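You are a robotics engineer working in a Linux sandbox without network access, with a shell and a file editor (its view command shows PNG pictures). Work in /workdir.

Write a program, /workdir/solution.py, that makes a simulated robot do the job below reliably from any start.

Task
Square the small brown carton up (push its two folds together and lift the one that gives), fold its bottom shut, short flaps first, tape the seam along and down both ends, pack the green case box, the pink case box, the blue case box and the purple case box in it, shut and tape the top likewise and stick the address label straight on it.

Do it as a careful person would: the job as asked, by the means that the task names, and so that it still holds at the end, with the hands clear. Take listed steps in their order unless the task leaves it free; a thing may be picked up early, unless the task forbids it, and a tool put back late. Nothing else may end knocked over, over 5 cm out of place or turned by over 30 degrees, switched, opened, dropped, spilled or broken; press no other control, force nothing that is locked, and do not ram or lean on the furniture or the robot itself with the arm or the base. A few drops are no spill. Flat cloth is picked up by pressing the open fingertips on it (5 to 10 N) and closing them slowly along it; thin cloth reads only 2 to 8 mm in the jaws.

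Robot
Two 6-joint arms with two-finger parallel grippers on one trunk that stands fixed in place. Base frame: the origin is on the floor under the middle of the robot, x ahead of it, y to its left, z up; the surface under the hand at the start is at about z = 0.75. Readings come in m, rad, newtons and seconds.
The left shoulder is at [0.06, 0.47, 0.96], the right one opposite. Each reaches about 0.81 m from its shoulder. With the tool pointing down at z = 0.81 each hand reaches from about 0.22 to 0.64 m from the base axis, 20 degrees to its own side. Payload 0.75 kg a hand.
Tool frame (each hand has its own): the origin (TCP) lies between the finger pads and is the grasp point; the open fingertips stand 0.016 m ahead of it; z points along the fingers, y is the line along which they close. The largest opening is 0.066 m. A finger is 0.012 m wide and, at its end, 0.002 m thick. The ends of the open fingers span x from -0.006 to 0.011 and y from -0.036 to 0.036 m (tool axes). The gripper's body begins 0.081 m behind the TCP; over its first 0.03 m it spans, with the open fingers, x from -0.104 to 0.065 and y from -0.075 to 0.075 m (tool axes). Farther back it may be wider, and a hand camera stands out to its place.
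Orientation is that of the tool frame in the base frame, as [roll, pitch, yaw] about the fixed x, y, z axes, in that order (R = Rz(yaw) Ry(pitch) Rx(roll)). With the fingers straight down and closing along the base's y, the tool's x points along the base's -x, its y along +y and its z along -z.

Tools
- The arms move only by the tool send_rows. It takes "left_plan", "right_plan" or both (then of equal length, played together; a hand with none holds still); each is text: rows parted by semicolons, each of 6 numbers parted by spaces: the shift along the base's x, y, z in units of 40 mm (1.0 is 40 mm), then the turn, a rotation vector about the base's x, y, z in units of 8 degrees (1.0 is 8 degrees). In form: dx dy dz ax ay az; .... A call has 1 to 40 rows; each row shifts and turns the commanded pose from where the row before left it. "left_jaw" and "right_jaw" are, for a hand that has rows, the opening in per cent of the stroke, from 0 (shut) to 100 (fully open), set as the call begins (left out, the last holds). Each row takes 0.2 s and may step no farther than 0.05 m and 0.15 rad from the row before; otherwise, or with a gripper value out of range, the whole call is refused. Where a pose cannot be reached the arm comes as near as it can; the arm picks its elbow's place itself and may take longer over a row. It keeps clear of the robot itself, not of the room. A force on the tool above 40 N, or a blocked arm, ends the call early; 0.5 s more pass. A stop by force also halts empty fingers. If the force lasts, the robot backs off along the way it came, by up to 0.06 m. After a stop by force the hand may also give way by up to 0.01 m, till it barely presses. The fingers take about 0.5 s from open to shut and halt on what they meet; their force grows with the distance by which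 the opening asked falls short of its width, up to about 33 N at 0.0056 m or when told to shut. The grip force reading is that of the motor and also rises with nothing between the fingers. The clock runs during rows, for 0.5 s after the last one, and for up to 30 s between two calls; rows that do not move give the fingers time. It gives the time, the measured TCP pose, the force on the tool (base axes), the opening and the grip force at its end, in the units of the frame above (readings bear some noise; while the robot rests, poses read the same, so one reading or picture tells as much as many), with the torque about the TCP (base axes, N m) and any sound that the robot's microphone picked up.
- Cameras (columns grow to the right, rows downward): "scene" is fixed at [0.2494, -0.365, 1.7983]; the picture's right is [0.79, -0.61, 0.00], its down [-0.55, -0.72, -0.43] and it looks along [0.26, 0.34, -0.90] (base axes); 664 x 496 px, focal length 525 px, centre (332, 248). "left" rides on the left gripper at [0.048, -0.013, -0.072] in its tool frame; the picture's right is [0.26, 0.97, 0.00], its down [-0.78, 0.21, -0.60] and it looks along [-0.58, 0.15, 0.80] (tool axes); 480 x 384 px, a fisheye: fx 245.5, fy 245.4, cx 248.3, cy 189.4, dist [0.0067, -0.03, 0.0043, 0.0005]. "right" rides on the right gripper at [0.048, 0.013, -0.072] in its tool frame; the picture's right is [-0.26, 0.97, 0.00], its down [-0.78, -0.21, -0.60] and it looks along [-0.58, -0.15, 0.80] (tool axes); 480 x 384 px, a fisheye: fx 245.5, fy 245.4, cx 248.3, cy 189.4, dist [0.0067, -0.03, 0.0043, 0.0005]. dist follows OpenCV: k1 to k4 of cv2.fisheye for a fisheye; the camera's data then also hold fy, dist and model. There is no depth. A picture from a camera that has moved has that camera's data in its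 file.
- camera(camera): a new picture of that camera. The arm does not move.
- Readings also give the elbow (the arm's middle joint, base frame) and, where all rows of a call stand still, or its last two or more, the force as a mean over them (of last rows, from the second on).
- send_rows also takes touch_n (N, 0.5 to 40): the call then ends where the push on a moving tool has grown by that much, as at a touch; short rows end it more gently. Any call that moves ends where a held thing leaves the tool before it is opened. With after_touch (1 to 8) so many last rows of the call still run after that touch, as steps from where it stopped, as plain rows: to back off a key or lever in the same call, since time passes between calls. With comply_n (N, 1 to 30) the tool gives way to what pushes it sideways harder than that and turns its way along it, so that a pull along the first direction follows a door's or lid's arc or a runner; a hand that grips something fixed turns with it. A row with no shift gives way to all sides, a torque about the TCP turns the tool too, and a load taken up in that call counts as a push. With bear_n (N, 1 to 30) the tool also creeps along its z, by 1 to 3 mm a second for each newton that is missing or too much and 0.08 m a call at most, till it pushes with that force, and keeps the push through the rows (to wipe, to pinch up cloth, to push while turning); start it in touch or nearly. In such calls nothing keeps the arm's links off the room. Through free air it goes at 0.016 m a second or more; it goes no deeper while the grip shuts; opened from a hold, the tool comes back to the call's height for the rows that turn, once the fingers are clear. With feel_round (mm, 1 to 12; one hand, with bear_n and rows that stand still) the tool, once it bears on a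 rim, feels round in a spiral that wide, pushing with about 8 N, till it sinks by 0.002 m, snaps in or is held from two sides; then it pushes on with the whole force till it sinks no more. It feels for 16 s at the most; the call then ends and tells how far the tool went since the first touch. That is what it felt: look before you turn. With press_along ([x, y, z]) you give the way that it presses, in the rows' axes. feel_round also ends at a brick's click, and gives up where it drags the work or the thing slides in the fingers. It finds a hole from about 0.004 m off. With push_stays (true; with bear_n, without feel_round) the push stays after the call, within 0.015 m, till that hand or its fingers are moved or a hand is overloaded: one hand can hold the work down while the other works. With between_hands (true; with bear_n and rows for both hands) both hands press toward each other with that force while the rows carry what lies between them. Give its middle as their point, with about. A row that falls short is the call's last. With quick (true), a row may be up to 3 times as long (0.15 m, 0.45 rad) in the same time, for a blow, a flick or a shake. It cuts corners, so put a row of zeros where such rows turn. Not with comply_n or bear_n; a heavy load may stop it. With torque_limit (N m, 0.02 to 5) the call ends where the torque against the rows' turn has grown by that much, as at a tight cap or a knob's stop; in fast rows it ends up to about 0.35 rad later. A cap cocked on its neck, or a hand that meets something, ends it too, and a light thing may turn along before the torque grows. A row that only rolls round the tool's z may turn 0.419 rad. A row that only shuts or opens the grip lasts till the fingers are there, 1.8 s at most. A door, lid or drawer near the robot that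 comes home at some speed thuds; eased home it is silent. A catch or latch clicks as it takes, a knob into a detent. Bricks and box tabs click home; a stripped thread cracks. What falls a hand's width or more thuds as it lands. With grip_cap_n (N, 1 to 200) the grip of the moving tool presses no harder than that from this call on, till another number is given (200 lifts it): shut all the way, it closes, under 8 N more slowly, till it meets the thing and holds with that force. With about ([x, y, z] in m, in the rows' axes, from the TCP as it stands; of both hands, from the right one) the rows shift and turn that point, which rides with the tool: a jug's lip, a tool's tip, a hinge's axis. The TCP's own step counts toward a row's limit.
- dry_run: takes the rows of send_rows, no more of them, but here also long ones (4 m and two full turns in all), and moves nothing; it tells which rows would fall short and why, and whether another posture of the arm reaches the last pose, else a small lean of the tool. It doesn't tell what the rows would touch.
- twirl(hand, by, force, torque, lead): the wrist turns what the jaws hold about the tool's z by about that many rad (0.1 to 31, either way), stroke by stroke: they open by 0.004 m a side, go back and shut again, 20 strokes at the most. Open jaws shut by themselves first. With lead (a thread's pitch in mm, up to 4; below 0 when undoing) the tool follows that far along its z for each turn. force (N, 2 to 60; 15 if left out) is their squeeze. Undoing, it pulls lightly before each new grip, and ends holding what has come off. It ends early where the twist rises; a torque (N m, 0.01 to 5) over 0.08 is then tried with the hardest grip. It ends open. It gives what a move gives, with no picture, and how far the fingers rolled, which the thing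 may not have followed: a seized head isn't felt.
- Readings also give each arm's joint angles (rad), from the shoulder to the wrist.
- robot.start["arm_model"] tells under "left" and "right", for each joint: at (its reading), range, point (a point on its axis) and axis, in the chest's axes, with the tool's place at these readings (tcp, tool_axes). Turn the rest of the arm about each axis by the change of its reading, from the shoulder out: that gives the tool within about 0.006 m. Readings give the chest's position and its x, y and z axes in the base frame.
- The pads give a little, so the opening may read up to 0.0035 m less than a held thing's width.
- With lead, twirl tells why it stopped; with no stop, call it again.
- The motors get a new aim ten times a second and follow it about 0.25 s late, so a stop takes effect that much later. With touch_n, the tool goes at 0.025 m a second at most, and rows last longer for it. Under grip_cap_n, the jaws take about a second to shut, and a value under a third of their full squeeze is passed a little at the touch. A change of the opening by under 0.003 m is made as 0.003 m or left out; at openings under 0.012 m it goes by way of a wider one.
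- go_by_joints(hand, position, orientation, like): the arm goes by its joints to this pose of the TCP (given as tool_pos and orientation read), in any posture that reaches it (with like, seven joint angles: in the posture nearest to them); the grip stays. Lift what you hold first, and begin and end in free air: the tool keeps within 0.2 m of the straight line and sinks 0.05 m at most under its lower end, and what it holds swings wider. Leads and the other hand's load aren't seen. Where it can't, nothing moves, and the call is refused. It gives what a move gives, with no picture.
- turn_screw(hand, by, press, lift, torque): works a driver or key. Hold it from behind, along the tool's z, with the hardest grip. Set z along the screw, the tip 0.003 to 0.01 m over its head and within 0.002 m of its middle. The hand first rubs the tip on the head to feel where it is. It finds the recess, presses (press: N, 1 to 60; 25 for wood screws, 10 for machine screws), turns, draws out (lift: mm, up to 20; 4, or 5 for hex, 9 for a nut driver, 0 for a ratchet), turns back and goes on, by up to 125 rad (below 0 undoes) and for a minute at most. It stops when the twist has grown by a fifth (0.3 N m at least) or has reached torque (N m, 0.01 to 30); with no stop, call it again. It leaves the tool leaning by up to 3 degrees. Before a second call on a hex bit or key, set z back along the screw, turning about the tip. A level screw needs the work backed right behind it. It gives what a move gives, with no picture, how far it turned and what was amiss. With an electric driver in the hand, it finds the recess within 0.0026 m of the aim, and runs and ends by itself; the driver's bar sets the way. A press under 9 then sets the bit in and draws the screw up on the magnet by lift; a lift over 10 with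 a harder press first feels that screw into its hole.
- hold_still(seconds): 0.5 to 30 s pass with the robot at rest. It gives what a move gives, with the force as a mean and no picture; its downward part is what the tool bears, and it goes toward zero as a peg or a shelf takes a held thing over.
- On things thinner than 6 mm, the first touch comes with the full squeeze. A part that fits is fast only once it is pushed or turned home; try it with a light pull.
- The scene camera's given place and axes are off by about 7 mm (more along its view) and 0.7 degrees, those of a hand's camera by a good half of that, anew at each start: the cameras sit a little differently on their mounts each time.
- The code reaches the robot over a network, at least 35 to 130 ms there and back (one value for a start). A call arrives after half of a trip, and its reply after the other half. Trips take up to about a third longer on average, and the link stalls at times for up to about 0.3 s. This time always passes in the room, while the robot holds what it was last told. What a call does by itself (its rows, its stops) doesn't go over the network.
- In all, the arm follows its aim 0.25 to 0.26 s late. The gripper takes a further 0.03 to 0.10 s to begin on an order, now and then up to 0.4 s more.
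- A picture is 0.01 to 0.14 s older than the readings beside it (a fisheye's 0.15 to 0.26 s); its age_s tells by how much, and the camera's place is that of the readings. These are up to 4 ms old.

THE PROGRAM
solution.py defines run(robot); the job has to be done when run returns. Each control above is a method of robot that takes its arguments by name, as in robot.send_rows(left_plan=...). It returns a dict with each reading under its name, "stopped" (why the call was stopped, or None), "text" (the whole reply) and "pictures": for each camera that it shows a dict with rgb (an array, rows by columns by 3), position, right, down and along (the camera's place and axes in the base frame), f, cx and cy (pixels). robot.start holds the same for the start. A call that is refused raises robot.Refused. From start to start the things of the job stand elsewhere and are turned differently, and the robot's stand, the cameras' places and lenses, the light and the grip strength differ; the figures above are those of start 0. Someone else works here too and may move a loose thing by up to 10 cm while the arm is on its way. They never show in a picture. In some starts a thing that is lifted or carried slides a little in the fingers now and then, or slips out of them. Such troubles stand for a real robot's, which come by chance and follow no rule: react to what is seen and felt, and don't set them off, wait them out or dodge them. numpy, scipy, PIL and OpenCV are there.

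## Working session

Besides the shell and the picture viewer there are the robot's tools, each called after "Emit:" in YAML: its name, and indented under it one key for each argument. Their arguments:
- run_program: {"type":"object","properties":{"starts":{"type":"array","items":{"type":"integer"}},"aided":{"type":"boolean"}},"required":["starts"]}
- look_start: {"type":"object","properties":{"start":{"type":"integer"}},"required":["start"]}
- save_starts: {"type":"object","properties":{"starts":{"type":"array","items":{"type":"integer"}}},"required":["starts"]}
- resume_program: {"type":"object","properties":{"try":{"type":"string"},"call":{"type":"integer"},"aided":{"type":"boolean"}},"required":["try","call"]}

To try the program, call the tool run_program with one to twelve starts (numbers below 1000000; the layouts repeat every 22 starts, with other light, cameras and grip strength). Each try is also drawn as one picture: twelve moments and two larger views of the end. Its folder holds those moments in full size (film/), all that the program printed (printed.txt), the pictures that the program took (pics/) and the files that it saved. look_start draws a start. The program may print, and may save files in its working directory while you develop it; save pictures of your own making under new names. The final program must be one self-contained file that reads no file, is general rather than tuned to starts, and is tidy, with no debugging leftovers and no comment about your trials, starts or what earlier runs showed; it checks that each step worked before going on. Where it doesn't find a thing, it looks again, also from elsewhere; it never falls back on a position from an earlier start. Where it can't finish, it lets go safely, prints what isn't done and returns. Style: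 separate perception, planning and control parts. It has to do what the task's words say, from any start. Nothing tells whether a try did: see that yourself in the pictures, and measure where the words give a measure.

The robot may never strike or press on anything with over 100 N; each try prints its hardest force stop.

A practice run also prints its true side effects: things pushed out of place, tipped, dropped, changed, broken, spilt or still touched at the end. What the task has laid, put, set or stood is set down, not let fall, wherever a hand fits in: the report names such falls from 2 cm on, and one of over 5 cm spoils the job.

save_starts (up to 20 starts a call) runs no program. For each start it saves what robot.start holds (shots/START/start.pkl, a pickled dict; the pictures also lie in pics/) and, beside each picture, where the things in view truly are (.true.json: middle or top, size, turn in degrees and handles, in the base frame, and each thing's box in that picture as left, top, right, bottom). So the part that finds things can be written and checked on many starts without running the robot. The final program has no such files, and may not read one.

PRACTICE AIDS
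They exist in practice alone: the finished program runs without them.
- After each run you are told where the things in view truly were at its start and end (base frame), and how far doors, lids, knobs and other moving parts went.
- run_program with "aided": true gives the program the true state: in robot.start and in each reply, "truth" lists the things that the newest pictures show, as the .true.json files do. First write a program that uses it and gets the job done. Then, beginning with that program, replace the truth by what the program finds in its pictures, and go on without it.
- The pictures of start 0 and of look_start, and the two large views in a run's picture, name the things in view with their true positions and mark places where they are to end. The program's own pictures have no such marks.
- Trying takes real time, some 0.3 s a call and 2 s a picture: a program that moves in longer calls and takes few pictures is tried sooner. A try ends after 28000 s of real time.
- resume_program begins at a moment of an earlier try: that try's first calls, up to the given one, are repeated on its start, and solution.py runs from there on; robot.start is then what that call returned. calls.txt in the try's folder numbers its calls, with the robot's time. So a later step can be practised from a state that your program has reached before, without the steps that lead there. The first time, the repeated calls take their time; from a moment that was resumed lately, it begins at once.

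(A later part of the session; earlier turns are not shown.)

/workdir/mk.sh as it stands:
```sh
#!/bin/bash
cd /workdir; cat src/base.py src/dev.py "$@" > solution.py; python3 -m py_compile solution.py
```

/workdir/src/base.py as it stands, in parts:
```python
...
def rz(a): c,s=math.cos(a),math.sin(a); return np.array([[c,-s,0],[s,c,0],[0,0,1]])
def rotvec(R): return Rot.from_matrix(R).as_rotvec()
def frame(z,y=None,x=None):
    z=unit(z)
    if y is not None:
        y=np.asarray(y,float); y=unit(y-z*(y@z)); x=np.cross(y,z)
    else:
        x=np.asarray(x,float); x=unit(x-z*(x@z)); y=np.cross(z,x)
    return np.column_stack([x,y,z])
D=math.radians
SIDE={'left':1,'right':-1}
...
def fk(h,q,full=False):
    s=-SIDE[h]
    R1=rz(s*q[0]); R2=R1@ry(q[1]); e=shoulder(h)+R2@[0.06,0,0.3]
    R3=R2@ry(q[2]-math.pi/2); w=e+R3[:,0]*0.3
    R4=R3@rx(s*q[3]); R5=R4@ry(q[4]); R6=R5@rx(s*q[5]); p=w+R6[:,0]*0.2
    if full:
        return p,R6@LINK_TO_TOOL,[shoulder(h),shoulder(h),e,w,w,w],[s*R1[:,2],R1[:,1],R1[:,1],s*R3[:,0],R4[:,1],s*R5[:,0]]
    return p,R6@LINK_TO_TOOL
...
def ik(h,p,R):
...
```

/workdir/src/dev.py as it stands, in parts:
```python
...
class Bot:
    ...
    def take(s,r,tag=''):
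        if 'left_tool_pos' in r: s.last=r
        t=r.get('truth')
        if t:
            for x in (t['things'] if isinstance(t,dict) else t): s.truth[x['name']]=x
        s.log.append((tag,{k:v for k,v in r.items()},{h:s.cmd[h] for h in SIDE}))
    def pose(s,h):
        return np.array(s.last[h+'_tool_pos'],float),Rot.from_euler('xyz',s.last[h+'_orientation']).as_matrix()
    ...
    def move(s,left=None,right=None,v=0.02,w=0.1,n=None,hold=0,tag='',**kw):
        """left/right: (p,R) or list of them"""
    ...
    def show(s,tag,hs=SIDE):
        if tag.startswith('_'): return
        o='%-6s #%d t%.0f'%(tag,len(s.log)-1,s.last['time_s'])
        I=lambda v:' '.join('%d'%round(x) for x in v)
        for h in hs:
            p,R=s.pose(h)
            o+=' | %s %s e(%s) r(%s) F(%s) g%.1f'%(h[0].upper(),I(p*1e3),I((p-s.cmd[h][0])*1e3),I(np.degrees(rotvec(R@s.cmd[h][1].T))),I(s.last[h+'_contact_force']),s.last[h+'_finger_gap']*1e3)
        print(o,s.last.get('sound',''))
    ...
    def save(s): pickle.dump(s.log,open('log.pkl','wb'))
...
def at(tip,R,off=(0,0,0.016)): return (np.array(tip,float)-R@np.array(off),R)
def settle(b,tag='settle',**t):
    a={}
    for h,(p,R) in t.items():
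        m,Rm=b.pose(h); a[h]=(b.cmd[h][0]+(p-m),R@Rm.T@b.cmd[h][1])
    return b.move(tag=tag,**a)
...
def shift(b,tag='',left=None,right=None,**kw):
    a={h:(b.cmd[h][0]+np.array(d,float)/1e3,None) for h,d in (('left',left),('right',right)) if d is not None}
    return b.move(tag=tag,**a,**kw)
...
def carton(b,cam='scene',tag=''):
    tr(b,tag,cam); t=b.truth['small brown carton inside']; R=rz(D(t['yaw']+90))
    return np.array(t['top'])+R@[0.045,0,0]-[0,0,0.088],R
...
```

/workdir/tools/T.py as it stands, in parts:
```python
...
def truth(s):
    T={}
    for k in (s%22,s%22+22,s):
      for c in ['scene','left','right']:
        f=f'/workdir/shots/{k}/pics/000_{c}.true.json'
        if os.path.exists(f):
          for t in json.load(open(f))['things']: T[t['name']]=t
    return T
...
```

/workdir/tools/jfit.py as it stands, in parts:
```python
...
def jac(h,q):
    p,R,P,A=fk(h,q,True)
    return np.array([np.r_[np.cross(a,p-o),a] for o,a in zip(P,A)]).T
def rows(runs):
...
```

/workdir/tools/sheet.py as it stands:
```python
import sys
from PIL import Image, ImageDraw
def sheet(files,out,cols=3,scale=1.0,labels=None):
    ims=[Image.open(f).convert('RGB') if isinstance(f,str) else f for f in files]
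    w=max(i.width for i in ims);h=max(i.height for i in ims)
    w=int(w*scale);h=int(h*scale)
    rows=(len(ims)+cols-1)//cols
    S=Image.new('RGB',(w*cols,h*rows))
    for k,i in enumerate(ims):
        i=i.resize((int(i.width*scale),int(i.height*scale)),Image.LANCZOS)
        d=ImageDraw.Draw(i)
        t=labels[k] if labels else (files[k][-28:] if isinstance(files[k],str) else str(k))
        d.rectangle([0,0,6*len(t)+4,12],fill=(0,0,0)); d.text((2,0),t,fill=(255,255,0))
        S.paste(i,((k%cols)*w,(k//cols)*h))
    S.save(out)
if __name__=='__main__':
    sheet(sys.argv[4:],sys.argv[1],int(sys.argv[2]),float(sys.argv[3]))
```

Emit:
run_program:
  starts: [1,7]
  aided: true

```text
start 1: the program ran to its end; ended at 221 s after 180 calls; force stops 0; side effects: none; picture: runs/013_start1/film.png
truly, at the start (base frame, m): green case box middle [0.346, 0.102, 0.769], turned -41.0 degrees; small brown carton inside top [0.435, -0.085, 0.838], turned -90.0 degrees; pink case box middle [0.376, 0.24, 0.769], turned 170.0 degrees; blue case box middle [0.487, 0.139, 0.769], turned 90.0 degrees; purple case box middle [0.692, -0.273, 0.769], turned -83.0 degrees; address label middle [0.625, 0.16, 0.825], turned -90.0 degrees; small brown carton back bottom flap middle [0.386, -0.255, 0.762], turned to 0.0 degrees (shut 90.0, open 0.0); small brown carton front bottom flap middle [0.386, -0.085, 0.752], turned to 0.0 degrees (shut 90.0, open 0.0); small brown carton back wall middle [0.48, -0.255, 0.762], turned to 178.0 degrees (shut 90.0, open 0.0); small brown carton left bottom flap middle [0.39, -0.05, 0.759], turned to 0.0 degrees (shut 90.0, open 0.0); small brown carton left wall middle [0.48, -0.05, 0.759], turned to 2.0 degrees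 (shut 90.0, open 0.0); small brown carton back top flap middle [0.574, -0.255, 0.762], turned to 0.0 degrees (shut 90.0, open 0.0); small brown carton front top flap middle [0.574, -0.085, 0.752], turned to 0.0 degrees (shut 90.0, open 0.0); small brown carton left top flap middle [0.57, -0.05, 0.759], turned to 0.0 degrees (shut 90.0, open 0.0); red tape gun middle [0.499, -0.503, 0.779], turned 5.0 degrees; label feeder middle [0.651, 0.16, 0.787], turned -90.0 degrees
truly, at the end (base frame, m): small brown carton middle [0.48, -0.085, 0.752], turned -90.0 degrees; green case box middle [0.346, 0.102, 0.769], turned -41.0 degrees; small brown carton inside top [0.435, -0.085, 0.838], turned -90.0 degrees; pink case box middle [0.376, 0.24, 0.769], turned 170.0 degrees; blue case box middle [0.487, 0.139, 0.769], turned 90.0 degrees; purple case box middle [0.692, -0.273, 0.769], turned -83.0 degrees; address label middle [0.625, 0.16, 0.825], turned -90.0 degrees; small brown carton back bottom flap middle [0.386, -0.255, 0.762], turned to 0.0 degrees (shut 90.0, open 0.0); small brown carton front bottom flap middle [0.386, -0.085, 0.752], turned to 0.0 degrees (shut 90.0, open 0.0); small brown carton left bottom flap middle [0.39, -0.05, 0.759], turned to 0.0 degrees (shut 90.0, open 0.0); small brown carton back wall middle [0.48, -0.255, 0.762], turned to 178.0 degrees (shut 90.0, open 0.0); small brown carton left wall middle [0.48, -0.05, 0.759], turned to 2.0 degrees (shut 90.0, open 0.0); small brown carton back top flap middle [0.574, -0.255, 0.762], turned to 0.0 degrees (shut 90.0, open 0.0); small brown carton front top flap middle [0.574, -0.085, 0.752], turned to 0.0 degrees (shut 90.0, open 0.0); small brown carton left top flap middle [0.57, -0.05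, 0.759], turned to 0.0 degrees (shut 90.0, open 0.0); label feeder middle [0.651, 0.16, 0.787], turned -90.0 degrees
truly, parts that move: small brown carton back bottom flap turns from 90 (shut) to 0 (open) degrees: 0 at the start, 0 to 0 on the way, 0 at the end; small brown carton front bottom flap turns from 90 (shut) to 0 (open) degrees: 0 at the start, 0 to 0 on the way, 0 at the end; small brown carton back wall turns from 90 (shut) to 0 (open) degrees: 178 at the start, 178 to 178 on the way, 178 at the end; small brown carton left bottom flap turns from 90 (shut) to 0 (open) degrees: 0 at the start, 0 to 0 on the way, 0 at the end; small brown carton left wall turns from 90 (shut) to 0 (open) degrees: 2 at the start, 2 to 2 on the way, 2 at the end; small brown carton back top flap turns from 90 (shut) to 0 (open) degrees: 0 at the start, 0 to 0 on the way, 0 at the end; small brown carton front top flap turns from 90 (shut) to 0 (open) degrees: 0 at the start, 0 to 0 on the way, 0 at the end; small brown carton left top flap turns from 90 (shut) to 0 (open) degrees: 0 at the start, 0 to 0 on the way, 0 at the end

start 7: the program ran to its end; ended at 219 s after 180 calls; force stops 0; side effects: none; picture: runs/013_start7/film.png
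truly, at the start (base frame, m): green case box middle [0.406, 0.201, 0.769], turned 83.0 degrees; small brown carton inside top [0.42, 0.017, 0.838], turned -103.0 degrees; pink case box middle [0.347, 0.336, 0.769], turned -52.0 degrees; blue case box middle [0.53, 0.302, 0.769], turned -90.0 degrees; purple case box middle [0.649, -0.229, 0.769], turned 103.0 degrees; address label middle [0.632, 0.248, 0.825], turned -113.0 degrees; small brown carton back bottom flap middle [0.335, -0.139, 0.762], turned to 0.0 degrees (shut 90.0, open 0.0); small brown carton front bottom flap middle [0.372, 0.027, 0.752], turned to 0.0 degrees (shut 90.0, open 0.0); small brown carton back wall middle [0.427, -0.159, 0.762], turned to 178.0 degrees (shut 90.0, open 0.0); small brown carton left bottom flap middle [0.384, 0.061, 0.759], turned to 0.0 degrees (shut 90.0, open 0.0); small brown carton left wall middle [0.472, 0.041, 0.759], turned to 2.0 degrees (shut 90.0, open 0.0); small brown carton back top flap middle [0.519, -0.179, 0.762], turned to 0.0 degrees (shut 90.0, open 0.0); small brown carton front top flap middle [0.556, -0.014, 0.752], turned to 0.0 degrees (shut 90.0, open 0.0); small brown carton left top flap middle [0.559, 0.022, 0.759], turned to 0.0 degrees (shut 90.0, open 0.0); label feeder middle [0.656, 0.237, 0.787], turned -113.0 degrees; red tape gun middle [0.499, -0.403, 0.779], turned 5.0 degrees
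truly, at the end (base frame, m): small brown carton middle [0.464, 0.007, 0.752], turned -103.0 degrees; green case box middle [0.406, 0.201, 0.769], turned 83.0 degrees; small brown carton inside top [0.42, 0.017, 0.838], turned -103.0 degrees; pink case box middle [0.347, 0.336, 0.769], turned -52.0 degrees; blue case box middle [0.53, 0.302, 0.769], turned -90.0 degrees; purple case box middle [0.649, -0.229, 0.769], turned 103.0 degrees; address label middle [0.632, 0.248, 0.825], turned -113.0 degrees; small brown carton back bottom flap middle [0.335, -0.139, 0.762], turned to 0.0 degrees (shut 90.0, open 0.0); small brown carton back wall middle [0.427, -0.159, 0.762], turned to 178.0 degrees (shut 90.0, open 0.0); small brown carton back top flap middle [0.519, -0.179, 0.762], turned to 0.0 degrees (shut 90.0, open 0.0); small brown carton left bottom flap middle [0.384, 0.061, 0.759], turned to 0.0 degrees (shut 90.0, open 0.0); small brown carton front bottom flap middle [0.372, 0.027, 0.752], turned to 0.0 degrees (shut 90.0, open 0.0); label feeder middle [0.656, 0.237, 0.787], turned -113.0 degrees; small brown carton left wall middle [0.472, 0.041, 0.759], turned to 2.0 degrees (shut 90.0, open 0.0); red tape gun middle [0.499, -0.403, 0.779], turned 5.0 degrees; small brown carton front top flap middle [0.556, -0.014, 0.752], turned to 0.0 degrees (shut 90.0, open 0.0)
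truly, parts that move: small brown carton back bottom flap turns from 90 (shut) to 0 (open) degrees: 0 at the start, 0 to 0 on the way, 0 at the end; small brown carton front bottom flap turns from 90 (shut) to 0 (open) degrees: 0 at the start, 0 to 0 on the way, 0 at the end; small brown carton back wall turns from 90 (shut) to 0 (open) degrees: 178 at the start, 178 to 178 on the way, 178 at the end; small brown carton left bottom flap turns from 90 (shut) to 0 (open) degrees: 0 at the start, 0 to 0 on the way, 0 at the end; small brown carton left wall turns from 90 (shut) to 0 (open) degrees: 2 at the start, 2 to 2 on the way, 2 at the end; small brown carton back top flap turns from 90 (shut) to 0 (open) degrees: 0 at the start, 0 to 0 on the way, 0 at the end; small brown carton front top flap turns from 90 (shut) to 0 (open) degrees: 0 at the start, 0 to 0 on the way, 0 at the end; small brown carton left top flap turns from 90 (shut) to 0 (open) degrees: 0 at the start, 0 to 0 on the way, 0 at the end
```

```bash
cd /workdir; cat > tools/jfit2.py <<'EOF'
exec(open('/workdir/tools/jfit.py').read().split("if __name__")[0])
for run in sorted(glob.glob('/workdir/runs/013*/log.pkl')):
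  R=rows([run])
  for h in SIDE:
    X=[r for r in R if r['h']==h]
    e=np.array([r['qc']-r['q'] for r in X]); t=np.array([r['tau'] for r in X]); dq=np.array([r['dq'] for r in X]); q=np.array([r['q'] for r in X])
    print(run[-18:-8],h,len(X))
    for j in range(6):
        up=dq[:,j]>0.1; dn=dq[:,j]<-0.1
        A=np.c_[t[:,j],np.ones(len(X))]; c=np.linalg.lstsq(A,e[:,j],rcond=None)[0]
        print(j,'mrad e up %.1f (%.1f) dn %.1f (%.1f) all %.1f..%.1f | tau up %.2f (%.2f) dn %.2f (%.2f) K %.0f res %.1f'%(*(1e3*np.array([np.median(e[up,j]),e[up,j].std(),np.median(e[dn,j]),e[dn,j].std(),e[:,j].min(),e[:,j].max()])),np.median(t[up,j]),t[up,j].std(),np.median(t[dn,j]),t[dn,j].std(),-1/c[0],1e3*(e[:,j]-A@c).std()))
EOF
python3 tools/jfit2.py
```

```text
013_start1 left 90
0 mrad e up -5.4 (5.7) dn -11.0 (2.6) all -19.6..8.5 | tau up -0.39 (1.02) dn 1.82 (1.44) K 834 res 6.2
1 mrad e up -0.6 (12.8) dn -25.0 (12.9) all -60.8..25.9 | tau up 0.39 (1.21) dn 0.47 (0.48) K 172 res 17.3
2 mrad e up 21.8 (13.2) dn 19.9 (19.8) all -7.9..70.9 | tau up -2.15 (1.70) dn 2.97 (2.08) K 472 res 16.4
3 mrad e up 9.9 (25.6) dn 24.7 (30.2) all -18.8..93.0 | tau up 0.36 (0.47) dn -0.15 (0.35) K -4979 res 29.0
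4 mrad e up -6.8 (19.5) dn -8.5 (21.9) all -61.5..50.7 | tau up 2.12 (1.42) dn -0.44 (1.36) K -5439 res 22.5
5 mrad e up -43.9 (22.8) dn -25.9 (20.8) all -98.7..29.3 | tau up 0.01 (0.04) dn 0.02 (0.05) K -15 res 24.1
013_start1 right 90
0 mrad e up 3.3 (6.9) dn -4.5 (7.8) all -17.8..21.4 | tau up -0.64 (0.83) dn -0.74 (1.01) K -1855 res 7.9
1 mrad e up 4.4 (14.1) dn -27.7 (16.9) all -54.2..31.9 | tau up 0.79 (0.96) dn 0.10 (0.51) K -1202 res 20.3
2 mrad e up 29.1 (17.2) dn 26.5 (24.9) all -34.3..71.9 | tau up -2.52 (1.60) dn 3.40 (2.25) K 373 res 21.6
3 mrad e up 21.5 (32.6) dn -12.1 (33.8) all -43.6..134.5 | tau up 0.34 (0.46) dn -0.11 (0.34) K -106 res 34.8
4 mrad e up -19.4 (27.2) dn -30.2 (25.1) all -88.8..16.0 | tau up 1.91 (2.19) dn -1.82 (1.15) K -3872 res 26.8
5 mrad e up -20.7 (40.8) dn -15.9 (20.6) all -145.6..43.2 | tau up -0.01 (0.03) dn 0.01 (0.03) K -13 res 34.4
013_start7 left 90
0 mrad e up 7.9 (6.6) dn 1.6 (5.6) all -8.7..20.4 | tau up -0.13 (0.65) dn 0.96 (0.99) K 812 res 6.8
1 mrad e up 3.8 (7.2) dn -22.1 (13.9) all -51.2..21.9 | tau up 0.02 (0.83) dn 0.42 (0.70) K 180 res 16.9
2 mrad e up 5.7 (8.9) dn -9.1 (14.5) all -33.5..30.6 | tau up -2.23 (1.61) dn 2.66 (0.65) K 254 res 11.9
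3 mrad e up 8.9 (35.8) dn -1.6 (40.2) all -41.6..134.1 | tau up -0.37 (0.57) dn -0.23 (0.35) K -2503 res 33.3
4 mrad e up -0.2 (8.8) dn -13.4 (19.0) all -47.7..22.2 | tau up 1.76 (1.39) dn -1.06 (1.39) K -790 res 16.2
5 mrad e up -12.5 (37.8) dn -10.9 (30.3) all -116.6..46.1 | tau up 0.02 (0.04) dn 0.00 (0.04) K -33 res 30.4
013_start7 right 90
0 mrad e up -1.5 (7.5) dn -3.9 (9.9) all -33.0..14.2 | tau up 0.01 (0.92) dn 0.12 (1.22) K 3623 res 7.6
1 mrad e up 9.6 (30.3) dn -21.0 (8.8) all -70.6..31.1 | tau up 0.39 (1.00) dn 0.06 (1.17) K 169 res 22.9
2 mrad e up 39.4 (25.3) dn 17.2 (44.7) all -20.8..151.6 | tau up -2.64 (1.85) dn 3.20 (2.08) K 518 res 28.9
3 mrad e up -0.5 (29.2) dn -5.3 (46.2) all -36.6..152.4 | tau up 0.11 (0.48) dn -0.16 (0.28) K 99 res 33.6
4 mrad e up -16.7 (35.1) dn -60.7 (28.2) all -104.0..26.2 | tau up 1.37 (1.77) dn -1.27 (2.02) K -922 res 30.2
5 mrad e up -8.3 (32.1) dn -17.0 (44.6) all -155.2..35.0 | tau up 0.00 (0.03) dn 0.02 (0.05) K -5 res 34.0
```

```bash
cd /workdir; cat > /tmp/a.py <<'EOF'
exec(open('/workdir/tools/T.py').read())
L=pickle.load(open('/workdir/runs/013_start1/log.pkl','rb'))
k=0
for tag,rep,cmd in L:
    if 'left_tool_pos' not in rep: continue
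    k+=1
    if k>16 and k%9!=2: continue
    o=''
    for h in SIDE:
        p=np.array(rep[h+'_tool_pos']);R=Rot.from_euler('xyz',rep[h+'_orientation']).as_matrix()
        q=np.delete(np.array(rep[h+'_joint angles']),2); qc=min(ik(h,*cmd[h]),key=lambda s:np.abs(s-q).sum())
        o+=' | %s %s %s'%(np.round((p-cmd[h][0])*1e3).astype(int),np.round(np.degrees(rotvec(R@cmd[h][1].T)),1),np.round((q-qc)*1e3).astype(int))
    print(k,o)
print(L[1][1]['text'])
EOF
python3 /tmp/a.py
```

```text
1  | [0 0 0] [0. 0. 0.] [-1  1 -1  1  0 -1] | [0 0 0] [0. 0. 0.] [-1  3 -1  1  0 -1]
2  | [1 1 4] [ 1.6 -0.1  0.1] [  5  -9 -18 -62 -16  55] | [0 0 6] [-1.3 -0.6 -0.2] [  6 -12 -13 -22  -1  19]
3  | [-1  2 -3] [1.7 1.1 0.6] [  4  -3  -5 -57 -16  62] | [1 0 0] [-1.2  0.2 -0.7] [  5  -2  -6 -17  -8  24]
4  | [  2  -1 -13] [2.1 1.7 0.6] [ 11  23 -15 -54 -23  58] | [  3  -3 -13] [-1.5  1.4 -0.5] [ -3  24  -5 -20  -3  14]
5  | [ 2 -2 -5] [0.7 1.  1.1] [ 11   7  -2 -19 -13  31] | [ 2 -2 -7] [ 0.2  2.9 -0.7] [-14  40 -26  22  32   8]
6  | [-1  0  0] [0.8 0.7 1.1] [  5  -4   0 -19  -4  31] | [ 1  0 -5] [ 0.3  2.6 -0.3] [ -9  33 -22  20  32   3]
7  | [  6   1 -11] [1.2 1.6 1. ] [  3  29 -18 -26  -2  30] | [ 4  1 -8] [ 0.4  2.3 -0.1] [ -9  40 -24  17  21  -4]
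8  | [1 1 0] [-0.6  1.1  0.7] [ -9  13 -15  15  17   6] | [  6   0 -10] [-1.7  1.6 -0.2] [  2  37 -32 -23  19  25]
9  | [ 0  0 -4] [-0.5  1.7  0.6] [-8 21 -9 14 14  5] | [ 0 -2 -3] [-1.7  1.1 -0.6] [  2   7 -13 -25  15  28]
10  | [-3 -2  0] [-0.6  0.8  0.6] [-2  1  5 16  4  8] | [-1  0  2] [-1.6  0.2 -0.5] [ 10   1 -21 -30  11  33]
11  | [3 3 0] [0.3 0.5 0.3] [ -8  12 -12  -7   9   9] | [ 4  2 -4] [-1.8  1.2 -0.4] [  6  31 -39 -27  30  30]
12  | [-1  1  1] [0.1 0.7 0.7] [-3 -3  3  2  0 16] | [ 3  2 -5] [-1.9  1.2 -0.6] [ 10  29 -30 -32  25  36]
13  | [-1  1  3] [-0.   0.2  1. ] [ -6 -13   7   5  -5  13] | [ 3  2 -7] [-2.2  1.1 -0.4] [ 10  31 -29 -35  25  33]
14  | [-3  1  1] [1.1 1.2 0.4] [  7  -7 -10 -83  12  85] | [-1  2  5] [0.7 1.5 0.2] [ -4  10 -26  15  38  -2]
15  | [-1 -2  3] [1.1 0.8 0.2] [ 15  -3 -23 -93   7  99] | [-3 -1  3] [0.5 1.4 0.1] [-16   5 -13  18  36 -16]
16  | [-3 -1 -1] [1.3 1.  0.5] [ 16  -6  -5 -82  -5  86] | [ 0 -1  3] [0.7 1.1 0. ] [-17   8 -16  19  31 -16]
20  | [-2 -3 -2] [ 1.3  0.2 -0.1] [ 11  -6   3 -17 -10  13] | [ 2  1 -1] [ 0.   1.6 -0.5] [-10  23 -24  19  23  -3]
29  | [ 0 -3  0] [0.7 0.8 1. ] [  9  -4   0 -10 -16  30] | [ 1  1 -9] [0.2 2.6 0.3] [-10  36 -24  23  30  -7]
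38  | [4 0 1] [1.3 0.2 0.3] [  4  30 -61 -25  43  18] | [1 0 2] [-0.4  1.1 -1.2] [  5  -1 -11 -18  -4  46]
47  | [ 4 -2 -6] [0.7 0.9 0.5] [  5  26 -21 -17  -8  27] | [ 1  2 -6] [-0.7  1.4 -0.1] [  6  20 -11  -8  -1  21]
56  | [ 2 -4  6] [-1.   0.5 -0.2] [ -7   9 -35  19  11 -17] | [ 3 -1  3] [-0.   2.8  0.2] [-16  34 -58  28  69 -33]
65  | [ 2 -5 -4] [ 1.7  1.6 -0.3] [ 15  31 -40 -53  40  46] | [ 6 -1 -6] [-0.5  1.4 -0.7] [ -5  24 -17  -2   3  21]
74  | [ 2 -2 -9] [ 0.1  3.5 -0.5] [  4  61 -64   8  62  15] | [-1 -2  9] [ 0.4  0.4 -1.1] [ -7 -19  -3   2  15  26]
83  | [ 0  0 -2] [1.4 1.6 0.1] [  5  18 -30 -31  43  24] | [ 0 -2  9] [ 0.7  1.7 -1.1] [-13   5 -28  30  39  18]
time_s: 4.4
left_tool_pos: [0.5058, 0.1468, 0.9723]
left_orientation: [2.894, -1.047, -0.914]
left_contact_force: [2.8, -0.6, 2.4]
left_moment: [-0.02, 0.05, -0.26]
left_finger_gap: 0.0659
left_finger_force: 0.1
left_joint angles: [0.398, 0.342, 0.0, 1.766, 1.408, 0.689, 1.457]
left_elbow: [0.205, 0.4089, 1.2231]
right_tool_pos: [0.5047, -0.2309, 1.0266]
right_orientation: [2.974, -0.942, 2.01]
right_contact_force: [1.4, 0.3, 3.8]
right_moment: [-0.08, 0.08, 0.17]
right_finger_gap: 0.0659
right_finger_force: 0.0
right_joint angles: [0.166, 0.49, 0.0, 1.26, 0.951, 1.52, 1.262]
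right_elbow: [0.251, -0.438, 1.1958]
left joints allow a turn about the tool's z of: [4.538, -1.571]
right joints allow a turn about the tool's z of: [1.745, -4.189]
chest position: [0.0, 0.0001, 0.9601]
chest axes: [[1.0, 0.0, 0.0], [0.0, 1.0, 0.0], [0.0, 0.0, 1.0]]
```

```bash
cd /workdir; cat >> src/dev.py <<'EOF'
def reach(b,tag='_',tol=0.002,v=0.03,w=0.13,jaws={},**t):
    b.move(tag='_',v=v,w=w,**t,**{h+'_jaw':j for h,j in jaws.items()})
    for i in range(3):
        if all(np.linalg.norm(b.pose(h)[0]-t[h][0])<tol for h in t): break
        settle(b,'_',**t)
    b.show(tag,list(t))
def wall(b,cam='scene'):
    r=b.r.camera(camera=cam); b.take(r); T={t['name'][19:]:t for t in r.get('truth',[]) if 'carton' in t['name']}
    th=[T[k]['now'] for k in ('left wall','right wall') if k in T]+[180-T[k]['now'] for k in ('back wall',) if k in T]
    c=T.get('',{}); i=T.get('inside',{})
    print('   th',th[:1],'C',c.get('centre'),c.get('yaw'),c.get('tilt'),'in',i.get('top'),i.get('yaw'),' '.join('%s%d'%(k[0]+k.split()[1][0],t['now']) for k,t in T.items() if 'flap' in k and abs(t['now'])>2))
    return th[0] if th else None
EOF
cat > exp/e8.py <<'EOF'
def run(robot):
    b=Bot(robot)
    o,C=carton(b); P=lambda x,y,z:o+C@np.array([x,y,z])
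    RL=lambda l:C@frame([0,-math.sin(D(l)),-math.cos(D(l))],x=[0,1,0])
    RR=lambda l:C@frame([0,math.sin(D(l)),-math.cos(D(l))],x=[0,-1,0])
    b.move(left=at(P(0,0.137,0.09),RL(15)),right=at(P(0,-0.31,0.09),RR(10)),left_jaw=35,right_jaw=35,v=0.03,w=0.13,tag='_')
    reach(b,'low',left=at(P(0,0.137,0.02),RL(15)),right=at(P(0,-0.31,0.02),RR(10)),v=0.015)
    shift(b,'_',[0,0,-24],[0,0,-24],n=5)
    shift(b,'in',C@[0,-20,0],C@[0,22,0],n=6); wall(b)
    for i in range(2):
        shift(b,'up',[0,0,0],C@[0,1,20],n=4); wall(b)
    for i in range(3):
        shift(b,'in',C@[0,-5,0],C@[0,5,0],n=3); th=wall(b)
    b.save()
EOF
./mk.sh exp/e8.py
```

```text
(no output)
```

Emit:
run_program:
  starts: [1]
  aided: true

```text
start 1: the program ran to its end; ended at 15 s after 17 calls; force stops 1, the hardest at 40 N; side effects: order carton back is still touched; order carton left is still touched; picture: runs/014_start1/film.png
truly, at the start (base frame, m): green case box middle [0.346, 0.102, 0.769], turned -41.0 degrees; small brown carton inside top [0.435, -0.085, 0.838], turned -90.0 degrees; pink case box middle [0.376, 0.24, 0.769], turned 170.0 degrees; blue case box middle [0.487, 0.139, 0.769], turned 90.0 degrees; purple case box middle [0.692, -0.273, 0.769], turned -83.0 degrees; address label middle [0.625, 0.16, 0.825], turned -90.0 degrees; small brown carton back bottom flap middle [0.386, -0.255, 0.762], turned to 0.0 degrees (shut 90.0, open 0.0); small brown carton front bottom flap middle [0.386, -0.085, 0.752], turned to 0.0 degrees (shut 90.0, open 0.0); small brown carton back wall middle [0.48, -0.255, 0.762], turned to 178.0 degrees (shut 90.0, open 0.0); small brown carton left bottom flap middle [0.39, -0.05, 0.759], turned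 to 0.0 degrees (shut 90.0, open 0.0); small brown carton left wall middle [0.48, -0.05, 0.759], turned to 2.0 degrees (shut 90.0, open 0.0); small brown carton back top flap middle [0.574, -0.255, 0.762], turned to 0.0 degrees (shut 90.0, open 0.0); small brown carton front top flap middle [0.574, -0.085, 0.752], turned to 0.0 degrees (shut 90.0, open 0.0); small brown carton left top flap middle [0.57, -0.05, 0.759], turned to 0.0 degrees (shut 90.0, open 0.0); red tape gun middle [0.499, -0.503, 0.779], turned 5.0 degrees; label feeder middle [0.651, 0.16, 0.787], turned -90.0 degrees
truly, at the end (base frame, m): green case box middle [0.346, 0.102, 0.769], turned -41.0 degrees; small brown carton inside top [0.437, -0.083, 0.843], turned -92.0 degrees; pink case box middle [0.376, 0.24, 0.769], turned 170.0 degrees; blue case box middle [0.487, 0.139, 0.769], turned 90.0 degrees; purple case box middle [0.692, -0.273, 0.769], turned -83.0 degrees; address label middle [0.625, 0.16, 0.825], turned -90.0 degrees; small brown carton right wall middle [0.476, -0.292, 0.767], turned to 2.0 degrees (shut 90.0, open 0.0); small brown carton left wall middle [0.482, -0.052, 0.762], turned to 2.0 degrees (shut 90.0, open 0.0); small brown carton left top flap middle [0.572, -0.054, 0.762], turned to 0.0 degrees (shut 90.0, open 0.0); red tape gun middle [0.499, -0.503, 0.779], turned 5.0 degrees; small brown carton back wall middle [0.477, -0.257, 0.772], turned to 178.0 degrees (shut 90.0, open 0.0); small brown carton right bottom flap middle [0.386, -0.289, 0.767], turned to -0.0 degrees (shut 90.0, open 0.0); small brown carton right top flap middle [0.566, -0.294, 0.766], turned to -0.0 degrees (shut 90.0, open 0.0); small brown carton left bottom flap middle [0.393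, -0.049, 0.762], turned to 0.0 degrees (shut 90.0, open 0.0); small brown carton front top flap middle [0.575, -0.09, 0.756], turned to 0.0 degrees (shut 90.0, open 0.0); small brown carton back bottom flap middle [0.383, -0.254, 0.772], turned to 0.0 degrees (shut 90.0, open 0.0)
truly, parts that move: small brown carton back bottom flap turns from 90 (shut) to 0 (open) degrees: 0 at the start, 0 to 0 on the way, 0 at the end; small brown carton front bottom flap turns from 90 (shut) to 0 (open) degrees: 0 at the start, 0 to 0 on the way, 0 at the end; small brown carton back wall turns from 90 (shut) to 0 (open) degrees: 178 at the start, 178 to 178 on the way, 178 at the end; small brown carton left bottom flap turns from 90 (shut) to 0 (open) degrees: 0 at the start, 0 to 0 on the way, 0 at the end; small brown carton left wall turns from 90 (shut) to 0 (open) degrees: 2 at the start, 2 to 2 on the way, 2 at the end; small brown carton back top flap turns from 90 (shut) to 0 (open) degrees: 0 at the start, 0 to 0 on the way, 0 at the end; small brown carton front top flap turns from 90 (shut) to 0 (open) degrees: 0 at the start, 0 to 0 on the way, 0 at the end; small brown carton left top flap turns from 90 (shut) to 0 (open) degrees: 0 at the start, 0 to 0 on the way, 0 at the end
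  T  gun [0.499, -0.503, 0.779] y5 t0; in [0.435, -0.085, 0.838] y-90; lewa 2
low    #4 t6 | L 481 57 785 e(0 4 5) r(0 2 0) F(4 -3 3) g22.7 | R 481 -399 785 e(0 1 8) r(1 1 0) F(3 0 4) g22.7 
in     #6 t9 | L 487 46 763 e(6 13 7) r(0 1 1) F(-11 16 9) g22.7 | R 482 -399 766 e(1 -21 13) r(0 1 -2) F(-11 -16 24) g21.2 
   th [2.0] C None None None in [0.435, -0.085, 0.838] -90.0 
up     #8 t10 | L 487 46 763 e(6 12 7) r(0 1 1) F(-12 16 10) g22.3 | R 474 -381 767 e(-7 -4 -6) r(1 3 0) F(-6 -2 -3) g22.7 
   th [2.0] C None None None in [0.434, -0.084, 0.839] -91.0 
up     #10 t12 | L 487 45 763 e(6 12 7) r(0 1 1) F(-10 16 10) g22.3 | R 471 -380 780 e(-10 -5 -13) r(0 4 0) F(1 -2 -5) g22.7 
   th [2.0] C None None None in [0.434, -0.081, 0.843] -91.0 
in     #12 t13 | L 489 45 763 e(7 17 7) r(0 1 1) F(-17 24 13) g21.6 | R 471 -381 781 e(-11 -10 -13) r(0 4 0) F(-2 -7 -5) g22.7 
   th [2.0] C None None None in [0.435, -0.081, 0.843] -91.0 
in     #14 t14 | L 491 43 763 e(10 20 7) r(1 1 1) F(-19 29 15) g21.2 | R 472 -382 782 e(-10 -16 -12) r(0 4 0) F(-1 -10 -6) g22.7 
   th [2.0] C None None None in [0.437, -0.082, 0.843] -92.0 
  STOP stopped in row 3 (left hand): the force on the tool passed its limit at 40 N (the readings are from after the stop); the commanded pose is now the measured one
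in     #16 t15 | L 491 43 763 e(0 0 0) r(0 0 0) F(1 0 4) g22.0 | R 472 -382 782 e(0 0 0) r(0 0 0) F(-3 -2 -1) g22.7 
   th [2.0] C None None None in [0.437, -0.083, 0.843] -92.0
```

```bash
cd /workdir; cat > tools/jfit3.py <<'EOF'
exec(open('/workdir/tools/jfit.py').read().split("if __name__")[0])
for run in ['005_start1','006_start1','014_start1']:
  L=pickle.load(open('/workdir/runs/%s/log.pkl'%run,'rb')); last={}
  for tag,rep,cmd in L:
    if 'left_tool_pos' not in rep or rep.get('stopped'): continue
    for h in SIDE:
        F=np.array(rep[h+'_contact_force']); 
        if np.linalg.norm(F)<20 or np.linalg.norm(F-last.get(h,0))<5: continue
        last[h]=F
        q=np.delete(np.array(rep[h+'_joint angles']),2); qc=min(ik(h,*cmd[h]),key=lambda s:np.abs(s-q).sum())
        J=jac(h,q)
        print(run[:3],h[0],'F',F,'M',rep[h+'_moment'],'tau',np.round(J[:3].T@F,1),'e',np.round((q-qc)*1e3).astype(int))
EOF
python3 tools/jfit3.py
```

```text
005 l F [-14.5  21.   10.2] M [-0.18, -0.12, 0.06] tau [-2.6 -1.2  4.8 -0.7  4.2 -0. ] e [-22 -13  16  19  26 -25]
005 r F [-11.5 -15.   11.4] M [0.1, -0.15, 0.04] tau [-5.3 -2.   3.7 -1.7  3.3  0. ] e [-42 -21   4   9  35 -39]
005 l F [-14.   22.6   2.6] M [-0.17, -0.18, 0.07] tau [-3.9  3.5  7.  -1.1  4.8 -0. ] e [-17  -9  21  -9   2  -2]
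005 l F [-15.2  31.9   5.6] M [-0.16, -0.17, 0.07] tau [-7.8  3.   7.7 -2.1  6.1 -0. ] e [-41 -12  23 -23   8  -2]
005 r F [-10.4 -23.    1.8] M [0.14, -0.19, 0.1] tau [-8.8  2.3  6.1 -2.7  3.7 -0. ] e [-54  -6  15 -38   7  -8]
005 l F [-12.2  27.7   4.2] M [-0.06, -0.16, 0.04] tau [-7.2  2.9  6.6 -2.   5.2  0. ] e [-41  -9  18 -23  10   0]
005 l F [-13.6  32.5   5.3] M [-0.16, -0.22, 0.06] tau [-8.9  3.   7.5 -2.4  5.9  0. ] e [-44  -7  16 -27  12   0]
005 r F [ -4.9 -20.7   4. ] M [-0.12, 0.16, -0.07] tau [-8.4  0.2  3.3 -2.7  2.5 -0. ] e [-47  -2   2 -43  17  -4]
005 l F [-14.5  20.1  10.1] M [-0.16, -0.1, 0.07] tau [-2.1 -1.3  4.6 -0.6  4.1 -0. ] e [ -9 -24  11   0   6   3]
005 r F [ -7.4 -16.8  12.1] M [-0.03, 0.21, -0.05] tau [-6.5 -3.4  1.3 -2.   1.3  0. ] e [-44 -27   6 -16   1  -7]
005 l F [-13.7  23.    3.8] M [0.07, -0.13, -0.02] tau [-4.1  2.7  6.7 -1.2  4.8 -0. ] e [-22  -8  14 -18   6  -5]
005 l F [-15.5  32.3   6.1] M [-0.15, -0.15, 0.06] tau [-7.6  2.8  7.8 -2.1  6.1  0. ] e [-43 -12  22 -26   5 -10]
005 r F [-11.  -21.3   1.6] M [-0.02, -0.13, -0.11] tau [-8.2  2.   5.3 -2.9  2.2  0. ] e [-56  -8  11 -36  -2  -2]
005 r F [ -4.1 -20.5  -4.6] M [0.0, -0.27, -0.1] tau [-8.3  3.3  3.8 -3.   0.9  0. ] e [-53  27   6 -37  -2   1]
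005 l F [-10.1  28.6   5.8] M [-0.07, -0.14, 0.03] tau [-8.4  1.7  6.  -2.3  4.9 -0. ] e [-46 -10  16 -27   7  -8]
005 r F [  1.4 -21.3   3. ] M [-0.28, 0.13, 0.18] tau [-9.3 -1.  -0.1 -2.9 -0.2 -0. ] e [-51 -10  -2 -52   0   7]
006 l F [-12.3  28.6   4.5] M [-0.06, -0.11, 0.01] tau [-7.4  2.8  6.9 -2.   5.3  0. ] e [-1  3 -2 -1  0  1]
006 r F [ -5.3 -19.2  -5. ] M [0.02, -0.23, -0.12] tau [-7.6  3.5  4.3 -2.9  1.1 -0. ] e [ 0  3 -2 -2  1  0]
006 l F [-8.8 23.9  3.3] M [0.3, 0.04, -0.02] tau [-6.8  2.4  5.6 -1.9  4.2 -0. ] e [-45  -9  15 -26   7  -8]
014 l F [-11.2  15.9   8.6] M [-0.04, -0.21, 0.14] tau [-2.1 -1.4  3.1 -0.7  3.3 -0. ] e [-29 -20  20  17  20 -21]
014 r F [-11.3 -16.3  24. ] M [-0.36, 0.12, -0.26] tau [-6.1 -7.8  0.1 -1.8  2.   0. ] e [-52 -26  -6  -7  52  -7]
014 l F [-17.4  23.9  12.9] M [-0.03, -0.29, 0.12] tau [-2.8 -2.1  4.6 -1.   5.1 -0. ] e [-32 -21  18  12  27 -20]
014 l F [-19.3  28.7  15.2] M [0.02, -0.28, 0.13] tau [-4.1 -2.6  5.1 -1.4  6.   0. ] e [-38 -22  19   7  34 -22]
```

```bash
cd /workdir; cat >> src/dev.py <<'EOF'
KJ=np.array([170,200,350,70,300,20.])
def jac(h,q):
    p,R,P,A=fk(h,q,True)
    return np.array([np.r_[np.cross(a,p-o),a] for o,a in zip(P,A)]).T
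def pushing(b,h,pose,F):
    q=min(ik(h,*pose),key=lambda s:np.abs(s-b.q(h)).sum())
    return fk(h,q+jac(h,q)[:3].T@np.array(F,float)/KJ)
def tipof(b,h):
    p,R=b.pose(h); return p+R[:,2]*0.016
EOF
cat > exp/e8.py <<'EOF'
def run(robot):
    b=Bot(robot)
    for ll,lr,h in [(22,10,0),(22,0,0),(15,10,0),(22,22,0),(22,22,5),(30,10,0),(8,10,0),(22,10,5),(22,10,0)]:
        b.take(robot.camera(camera='scene')); t=b.truth['small brown carton inside']; C=rz(D(t['yaw']+90)); o=np.array(t['top'])+C@[0.045,0,0]; o[2]=0.75
        P=lambda x,y,z:o+C@np.array([x,y,z]); Y=C[:,1]
        RL=C@frame([0.18,-math.sin(D(ll)),-math.cos(D(ll))],x=[0,1,0])
        RR=C@frame([0,math.sin(D(lr)),-math.cos(D(lr))],x=[0,-1,0])
        b.move(left=at(P(0,0.133,0.05),RL),right=at(P(0,-0.305,0.05),RR),left_jaw=0,right_jaw=0,v=0.03,w=0.13,tag='_')
        reach(b,'_',left=at(P(0,0.133,0.012),RL),right=at(P(0,-0.305,0.012),RR),v=0.015)
        shift(b,'_',[0,0,-16],[0,0,-16],n=5)
        z0={k:b.pose(k)[0][2] for k in SIDE}; 
        tl=at(P(0,0.126,0),RL); trr=at(P(0,-0.296,0),RR); tl[0][2]=z0['left']-0.002; trr[0][2]=z0['right']+0.002+h/1e3
        def sq(F,lift,n=4):
            b.move(left=pushing(b,'left',tl,-Y*F),right=pushing(b,'right',(trr[0]+[0,0,lift],RR),Y*F),n=n,tag='_')
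            d=tipof(b,'left')-tipof(b,'right'); return np.linalg.norm(d)
        sq(2,0); d0=sq(10,0); o1='%d,%d,%d z0 %.1f %.1f dz %.1f %.1f d %.1f:'%(ll,lr,h,z0['left']*1e3,z0['right']*1e3,*[(b.pose(k)[0][2]-z0[k])*1e3 for k in SIDE],d0*1e3)
        for F in (10,14,18,22,26):
            d=sq(F,0.04); o1+=' %d>%.1f'%(F,(d0-d)*1e3)
            if d0-d>0.009: break
        print(o1); b.show('end'); wall(b)
        sq(3,0.0,6)
        shift(b,'_',Y*8+[0,0,5],-Y*25,n=4); shift(b,'_',[0,0,60],[0,0,60],n=3)
    b.save()
EOF
./mk.sh exp/e8.py
```

```text
(no output)
```

Emit:
run_program:
  starts: [1]
  aided: true

```text
start 1: the program ran to its end; ended at 163 s after 143 calls; force stops 1, the hardest at 42 N; side effects: none; picture: runs/015_start1/film.png
truly, at the start (base frame, m): green case box middle [0.346, 0.102, 0.769], turned -41.0 degrees; small brown carton inside top [0.435, -0.085, 0.838], turned -90.0 degrees; pink case box middle [0.376, 0.24, 0.769], turned 170.0 degrees; blue case box middle [0.487, 0.139, 0.769], turned 90.0 degrees; purple case box middle [0.692, -0.273, 0.769], turned -83.0 degrees; address label middle [0.625, 0.16, 0.825], turned -90.0 degrees; small brown carton back bottom flap middle [0.386, -0.255, 0.762], turned to 0.0 degrees (shut 90.0, open 0.0); small brown carton front bottom flap middle [0.386, -0.085, 0.752], turned to 0.0 degrees (shut 90.0, open 0.0); small brown carton back wall middle [0.48, -0.255, 0.762], turned to 178.0 degrees (shut 90.0, open 0.0); small brown carton left bottom flap middle [0.39, -0.05, 0.759], turned to 0.0 degrees (shut 90.0, open 0.0); small brown carton left wall middle [0.48, -0.05, 0.759], turned to 2.0 degrees (shut 90.0, open 0.0); small brown carton back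 top flap middle [0.574, -0.255, 0.762], turned to 0.0 degrees (shut 90.0, open 0.0); small brown carton front top flap middle [0.574, -0.085, 0.752], turned to 0.0 degrees (shut 90.0, open 0.0); small brown carton left top flap middle [0.57, -0.05, 0.759], turned to 0.0 degrees (shut 90.0, open 0.0); red tape gun middle [0.499, -0.503, 0.779], turned 5.0 degrees; label feeder middle [0.651, 0.16, 0.787], turned -90.0 degrees
truly, at the end (base frame, m): green case box middle [0.34, 0.133, 0.769], turned -30.0 degrees; small brown carton inside top [0.442, -0.031, 0.838], turned -85.0 degrees; pink case box middle [0.376, 0.24, 0.769], turned 170.0 degrees; blue case box middle [0.506, 0.185, 0.769], turned 74.0 degrees; purple case box middle [0.692, -0.273, 0.769], turned -83.0 degrees; address label middle [0.625, 0.16, 0.825], turned -90.0 degrees; small brown carton left wall middle [0.483, 0.007, 0.759], turned to 2.0 degrees (shut 90.0, open 0.0); small brown carton right wall middle [0.503, -0.232, 0.755], turned to 2.0 degrees (shut 90.0, open 0.0); small brown carton left bottom flap middle [0.394, 0.0, 0.758], turned to 0.2 degrees (shut 90.0, open 0.0); small brown carton left top flap middle [0.573, 0.015, 0.758], turned to 0.3 degrees (shut 90.0, open 0.0); small brown carton right top flap middle [0.592, -0.225, 0.755], turned to -0.1 degrees (shut 90.0, open 0.0); red tape gun middle [0.498, -0.507, 0.779], turned 6.0 degrees; small brown carton back wall middle [0.5, -0.197, 0.762], turned to 178.0 degrees (shut 90.0, open 0.0); small brown carton right bottom flap middle [0.413, -0.239, 0.755], turned to -0.1 degrees (shut 90.0, open 0.0); small brown carton front bottom flap middle [0.393, -0.035, 0.752], turned to 0.1 degrees (shut 90.0, open 0.0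); small brown carton front top flap middle [0.58, -0.02, 0.752], turned to 0.0 degrees (shut 90.0, open 0.0)
truly, parts that move: small brown carton back bottom flap turns from 90 (shut) to 0 (open) degrees: 0 at the start, 0 to 0.5 on the way, 0.4 at the end; small brown carton front bottom flap turns from 90 (shut) to 0 (open) degrees: 0 at the start, 0 to 0.2 on the way, 0.1 at the end; small brown carton back wall turns from 90 (shut) to 0 (open) degrees: 178 at the start, 167.1 to 178 on the way, 178 at the end; small brown carton left bottom flap turns from 90 (shut) to 0 (open) degrees: 0 at the start, 0 to 0.2 on the way, 0.2 at the end; small brown carton left wall turns from 90 (shut) to 0 (open) degrees: 2 at the start, 2 to 12.9 on the way, 2 at the end; small brown carton back top flap turns from 90 (shut) to 0 (open) degrees: 0 at the start, 0 to 0.4 on the way, 0.4 at the end; small brown carton front top flap turns from 90 (shut) to 0 (open) degrees: 0 at the start, 0 to 0.2 on the way, 0 at the end; small brown carton left top flap turns from 90 (shut) to 0 (open) degrees: 0 at the start, 0 to 0.4 on the way, 0.3 at the end
22,10,0 z0 762.6 766.2 dz 1.2 1.8 d 413.7: 10>-0.0 14>1.5 18>4.4 22>6.3 26>7.5
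end    #14 t18 | L 468 38 767 e(14 27 -11) r(2 2 1) F(-2 19 5) g0.0 | R 472 -377 801 e(-3 -28 -11) r(-2 3 -1) F(0 -20 -2) g0.0 
   th [2.0] C None None None in [0.435, -0.076, 0.848] -90.0 
22,0,0 z0 762.6 765.9 dz 0.3 2.2 d 414.9: 10>0.1 14>0.1 18>0.2 22>0.1 26>2.5
end    #30 t36 | L 469 46 763 e(13 32 -16) r(2 3 2) F(-8 27 1) g0.0 | R 480 -371 800 e(-2 -31 -11) r(-2 3 -1) F(-1 -19 -3) g0.0 
   th [12.9] C None None None in [0.437, -0.082, 0.839] -89.0 
15,10,0 z0 763.4 766.4 dz 0.1 3.4 d 415.5: 10>0.1 14>-0.4 18>-0.5 22>-0.3 26>-0.3
end    #47 t56 | L 473 48 763 e(16 36 -16) r(3 2 1) F(-3 25 2) g0.0 | R 482 -374 799 e(-3 -32 -13) r(-2 3 -1) F(3 -20 -4) g0.0 
   th [2.0] C None None None in [0.439, -0.074, 0.847] -89.0 
22,22,0 z0 765.6 766.0 dz -0.1 2.0 d 410.8: 10>1.3 14>4.1 18>7.3 22>21.7
end    #62 t73 | L 466 36 771 e(4 13 -8) r(1 2 0) F(-1 6 6) g0.0 | R 487 -365 798 e(-5 -15 -13) r(-1 3 0) F(1 -9 -3) g0.0 
   th [2.0] C None None None in [0.441, -0.063, 0.846] -88.0 
  STOP stopped in row 5 (left hand): the force on the tool passed its limit at 42 N (the readings are from after the stop); the commanded pose is now the measured one
22,22,5 z0 763.8 766.3 dz 4.1 0.9 d 405.4: 10>1.4 14>4.7 18>18.9
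end    #78 t91 | L 469 55 772 e(2 5 -2) r(1 0 0) F(-6 7 2) g0.0 | R 492 -342 804 e(-2 -9 -12) r(-1 1 0) F(5 -3 -4) g0.0 
   th [2.0] C None None None in [0.441, -0.04, 0.85] -87.0 
30,10,0 z0 767.5 766.3 dz 2.0 2.9 d 398.9: 10>1.4 14>9.8
end    #93 t107 | L 464 78 771 e(-3 3 -3) r(1 1 0) F(-3 4 -1) g0.0 | R 500 -319 798 e(-3 -2 -13) r(-1 2 0) F(2 0 -4) g0.0 
   th [2.0] C None None None in [0.441, -0.036, 0.838] -86.0 
8,10,0 z0 764.6 766.1 dz 3.0 2.6 d 416.3: 10>-0.0 14>0.5 18>0.5 22>0.4 26>0.5
end    #109 t126 | L 470 91 767 e(13 33 -12) r(3 1 2) F(0 21 2) g0.0 | R 504 -327 798 e(8 -37 -15) r(-3 1 -2) F(5 -22 -4) g0.0 
   th [2.0] C None None None in [0.439, -0.031, 0.847] -86.0 
22,10,5 z0 764.0 766.4 dz 3.1 1.3 d 408.2: 10>1.6 14>7.3 18>16.6
end    #125 t143 | L 458 76 772 e(-4 2 -3) r(0 1 0) F(-2 2 1) g0.0 | R 511 -320 800 e(-1 -19 -16) r(-2 2 -1) F(-6 -13 -3) g0.0 
   th [2.0] C None None None in [0.442, -0.026, 0.848] -85.0 
22,10,0 z0 763.3 766.2 dz 5.6 3.7 d 403.8: 10>1.3 14>4.3 18>13.5
end    #139 t159 | L 461 78 772 e(-3 2 -2) r(0 0 0) F(-7 6 1) g0.0 | R 513 -318 795 e(0 -18 -16) r(-2 2 -1) F(-2 -11 -5) g0.0 
   th [2.0] C None None None in [0.439, -0.023, 0.846] -86.0
```

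```bash
cd /workdir; cat > exp/e8.py <<'EOF'
def run(robot):
    b=Bot(robot)
    for ax,ll,lr,h in [('x',22,24,4.5),('y',30,24,4.5),('y',30,24,2),('y',30,24,6.5),('y',30,5,1),('x',22,5,1),('y',30,30,3.5),('y',24,24,4.5),('y',30,24,4.5)]:
        b.take(robot.camera(camera='scene')); t=b.truth['small brown carton inside']; C=rz(D(t['yaw']+90)); o=np.array(t['top'])+C@[0.045,0,0]; o[2]=0.75
        P=lambda x,y,z:o+C@np.array([x,y,z]); Y=C[:,1]
        z=[0.18,-math.sin(D(ll)),-math.cos(D(ll))]
        RL=C@(frame(z,x=[0,1,0]) if ax=='x' else frame(z,y=[0,1,0]))
        RR=C@frame([0,math.sin(D(lr)),-math.cos(D(lr))],x=[0,-1,0])
        yl=0.129 if ax=='x' else 0.125
        b.move(left=at(P(0,yl,0.05),RL),right=at(P(0,-0.302,0.05),RR),left_jaw=0,right_jaw=0,v=0.03,w=0.13,tag='_')
        reach(b,'_',left=at(P(0,yl,0.014),RL),right=at(P(0,-0.302,0.014),RR),v=0.015)
        shift(b,'_',[0,0,-19],[0,0,-18],n=5)
        z0={k:b.pose(k)[0][2] for k in SIDE}; tl=(b.pose('left')[0],RL)
        zz=[]
        for i in range(9):
            e=z0['right']+h/1e3-b.pose('right')[0][2]
            if e<0.0005: break
            shift(b,'_',None,[0,0,7 if i==0 else max(e*1e3*0.8,1)],n=1); zz.append(round((b.pose('right')[0][2]-z0['right'])*1e3,1))
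        c0=b.cmd['right'][0].copy(); trr=(b.pose('right')[0]+Y*(0.415-np.linalg.norm(tipof(b,'left')-tipof(b,'right')))*-1,RR); dzc=c0[2]-trr[0][2]
        def sq(F,lift,n=4):
            b.move(left=pushing(b,'left',tl,-Y*F+[0,0,-9]),right=pushing(b,'right',(trr[0]+[0,0,lift],RR),Y*F),n=n,tag='_')
            d=tipof(b,'left')-tipof(b,'right'); return np.linalg.norm(d)
        d0=sq(4,dzc*0.5); dz=[(b.pose(k)[0][2]-z0[k])*1e3 for k in SIDE]; d0=sq(9,dzc*0.5)
        o1='%s %d,%d,%.1f %s dz %.1f %.1f d %.1f:'%(ax,ll,lr,h,zz,*dz,d0*1e3)
        for F in (9,12,15,18,21,25):
            d=sq(F,0.035); o1+=' %d>%.1f'%(F,(d0-d)*1e3)
            if d0-d>0.005: break
        print(o1,'dzL %.1f'%((b.pose('left')[0][2]-z0['left'])*1e3)); b.show('end'); wall(b)
        sq(2,0.0,6)
        shift(b,'_',[0,0,8],-Y*25,n=4); shift(b,'_',[0,0,60],[0,0,60],n=3)
    b.save()
EOF
./mk.sh exp/e8.py
```

```text
(no output)
```

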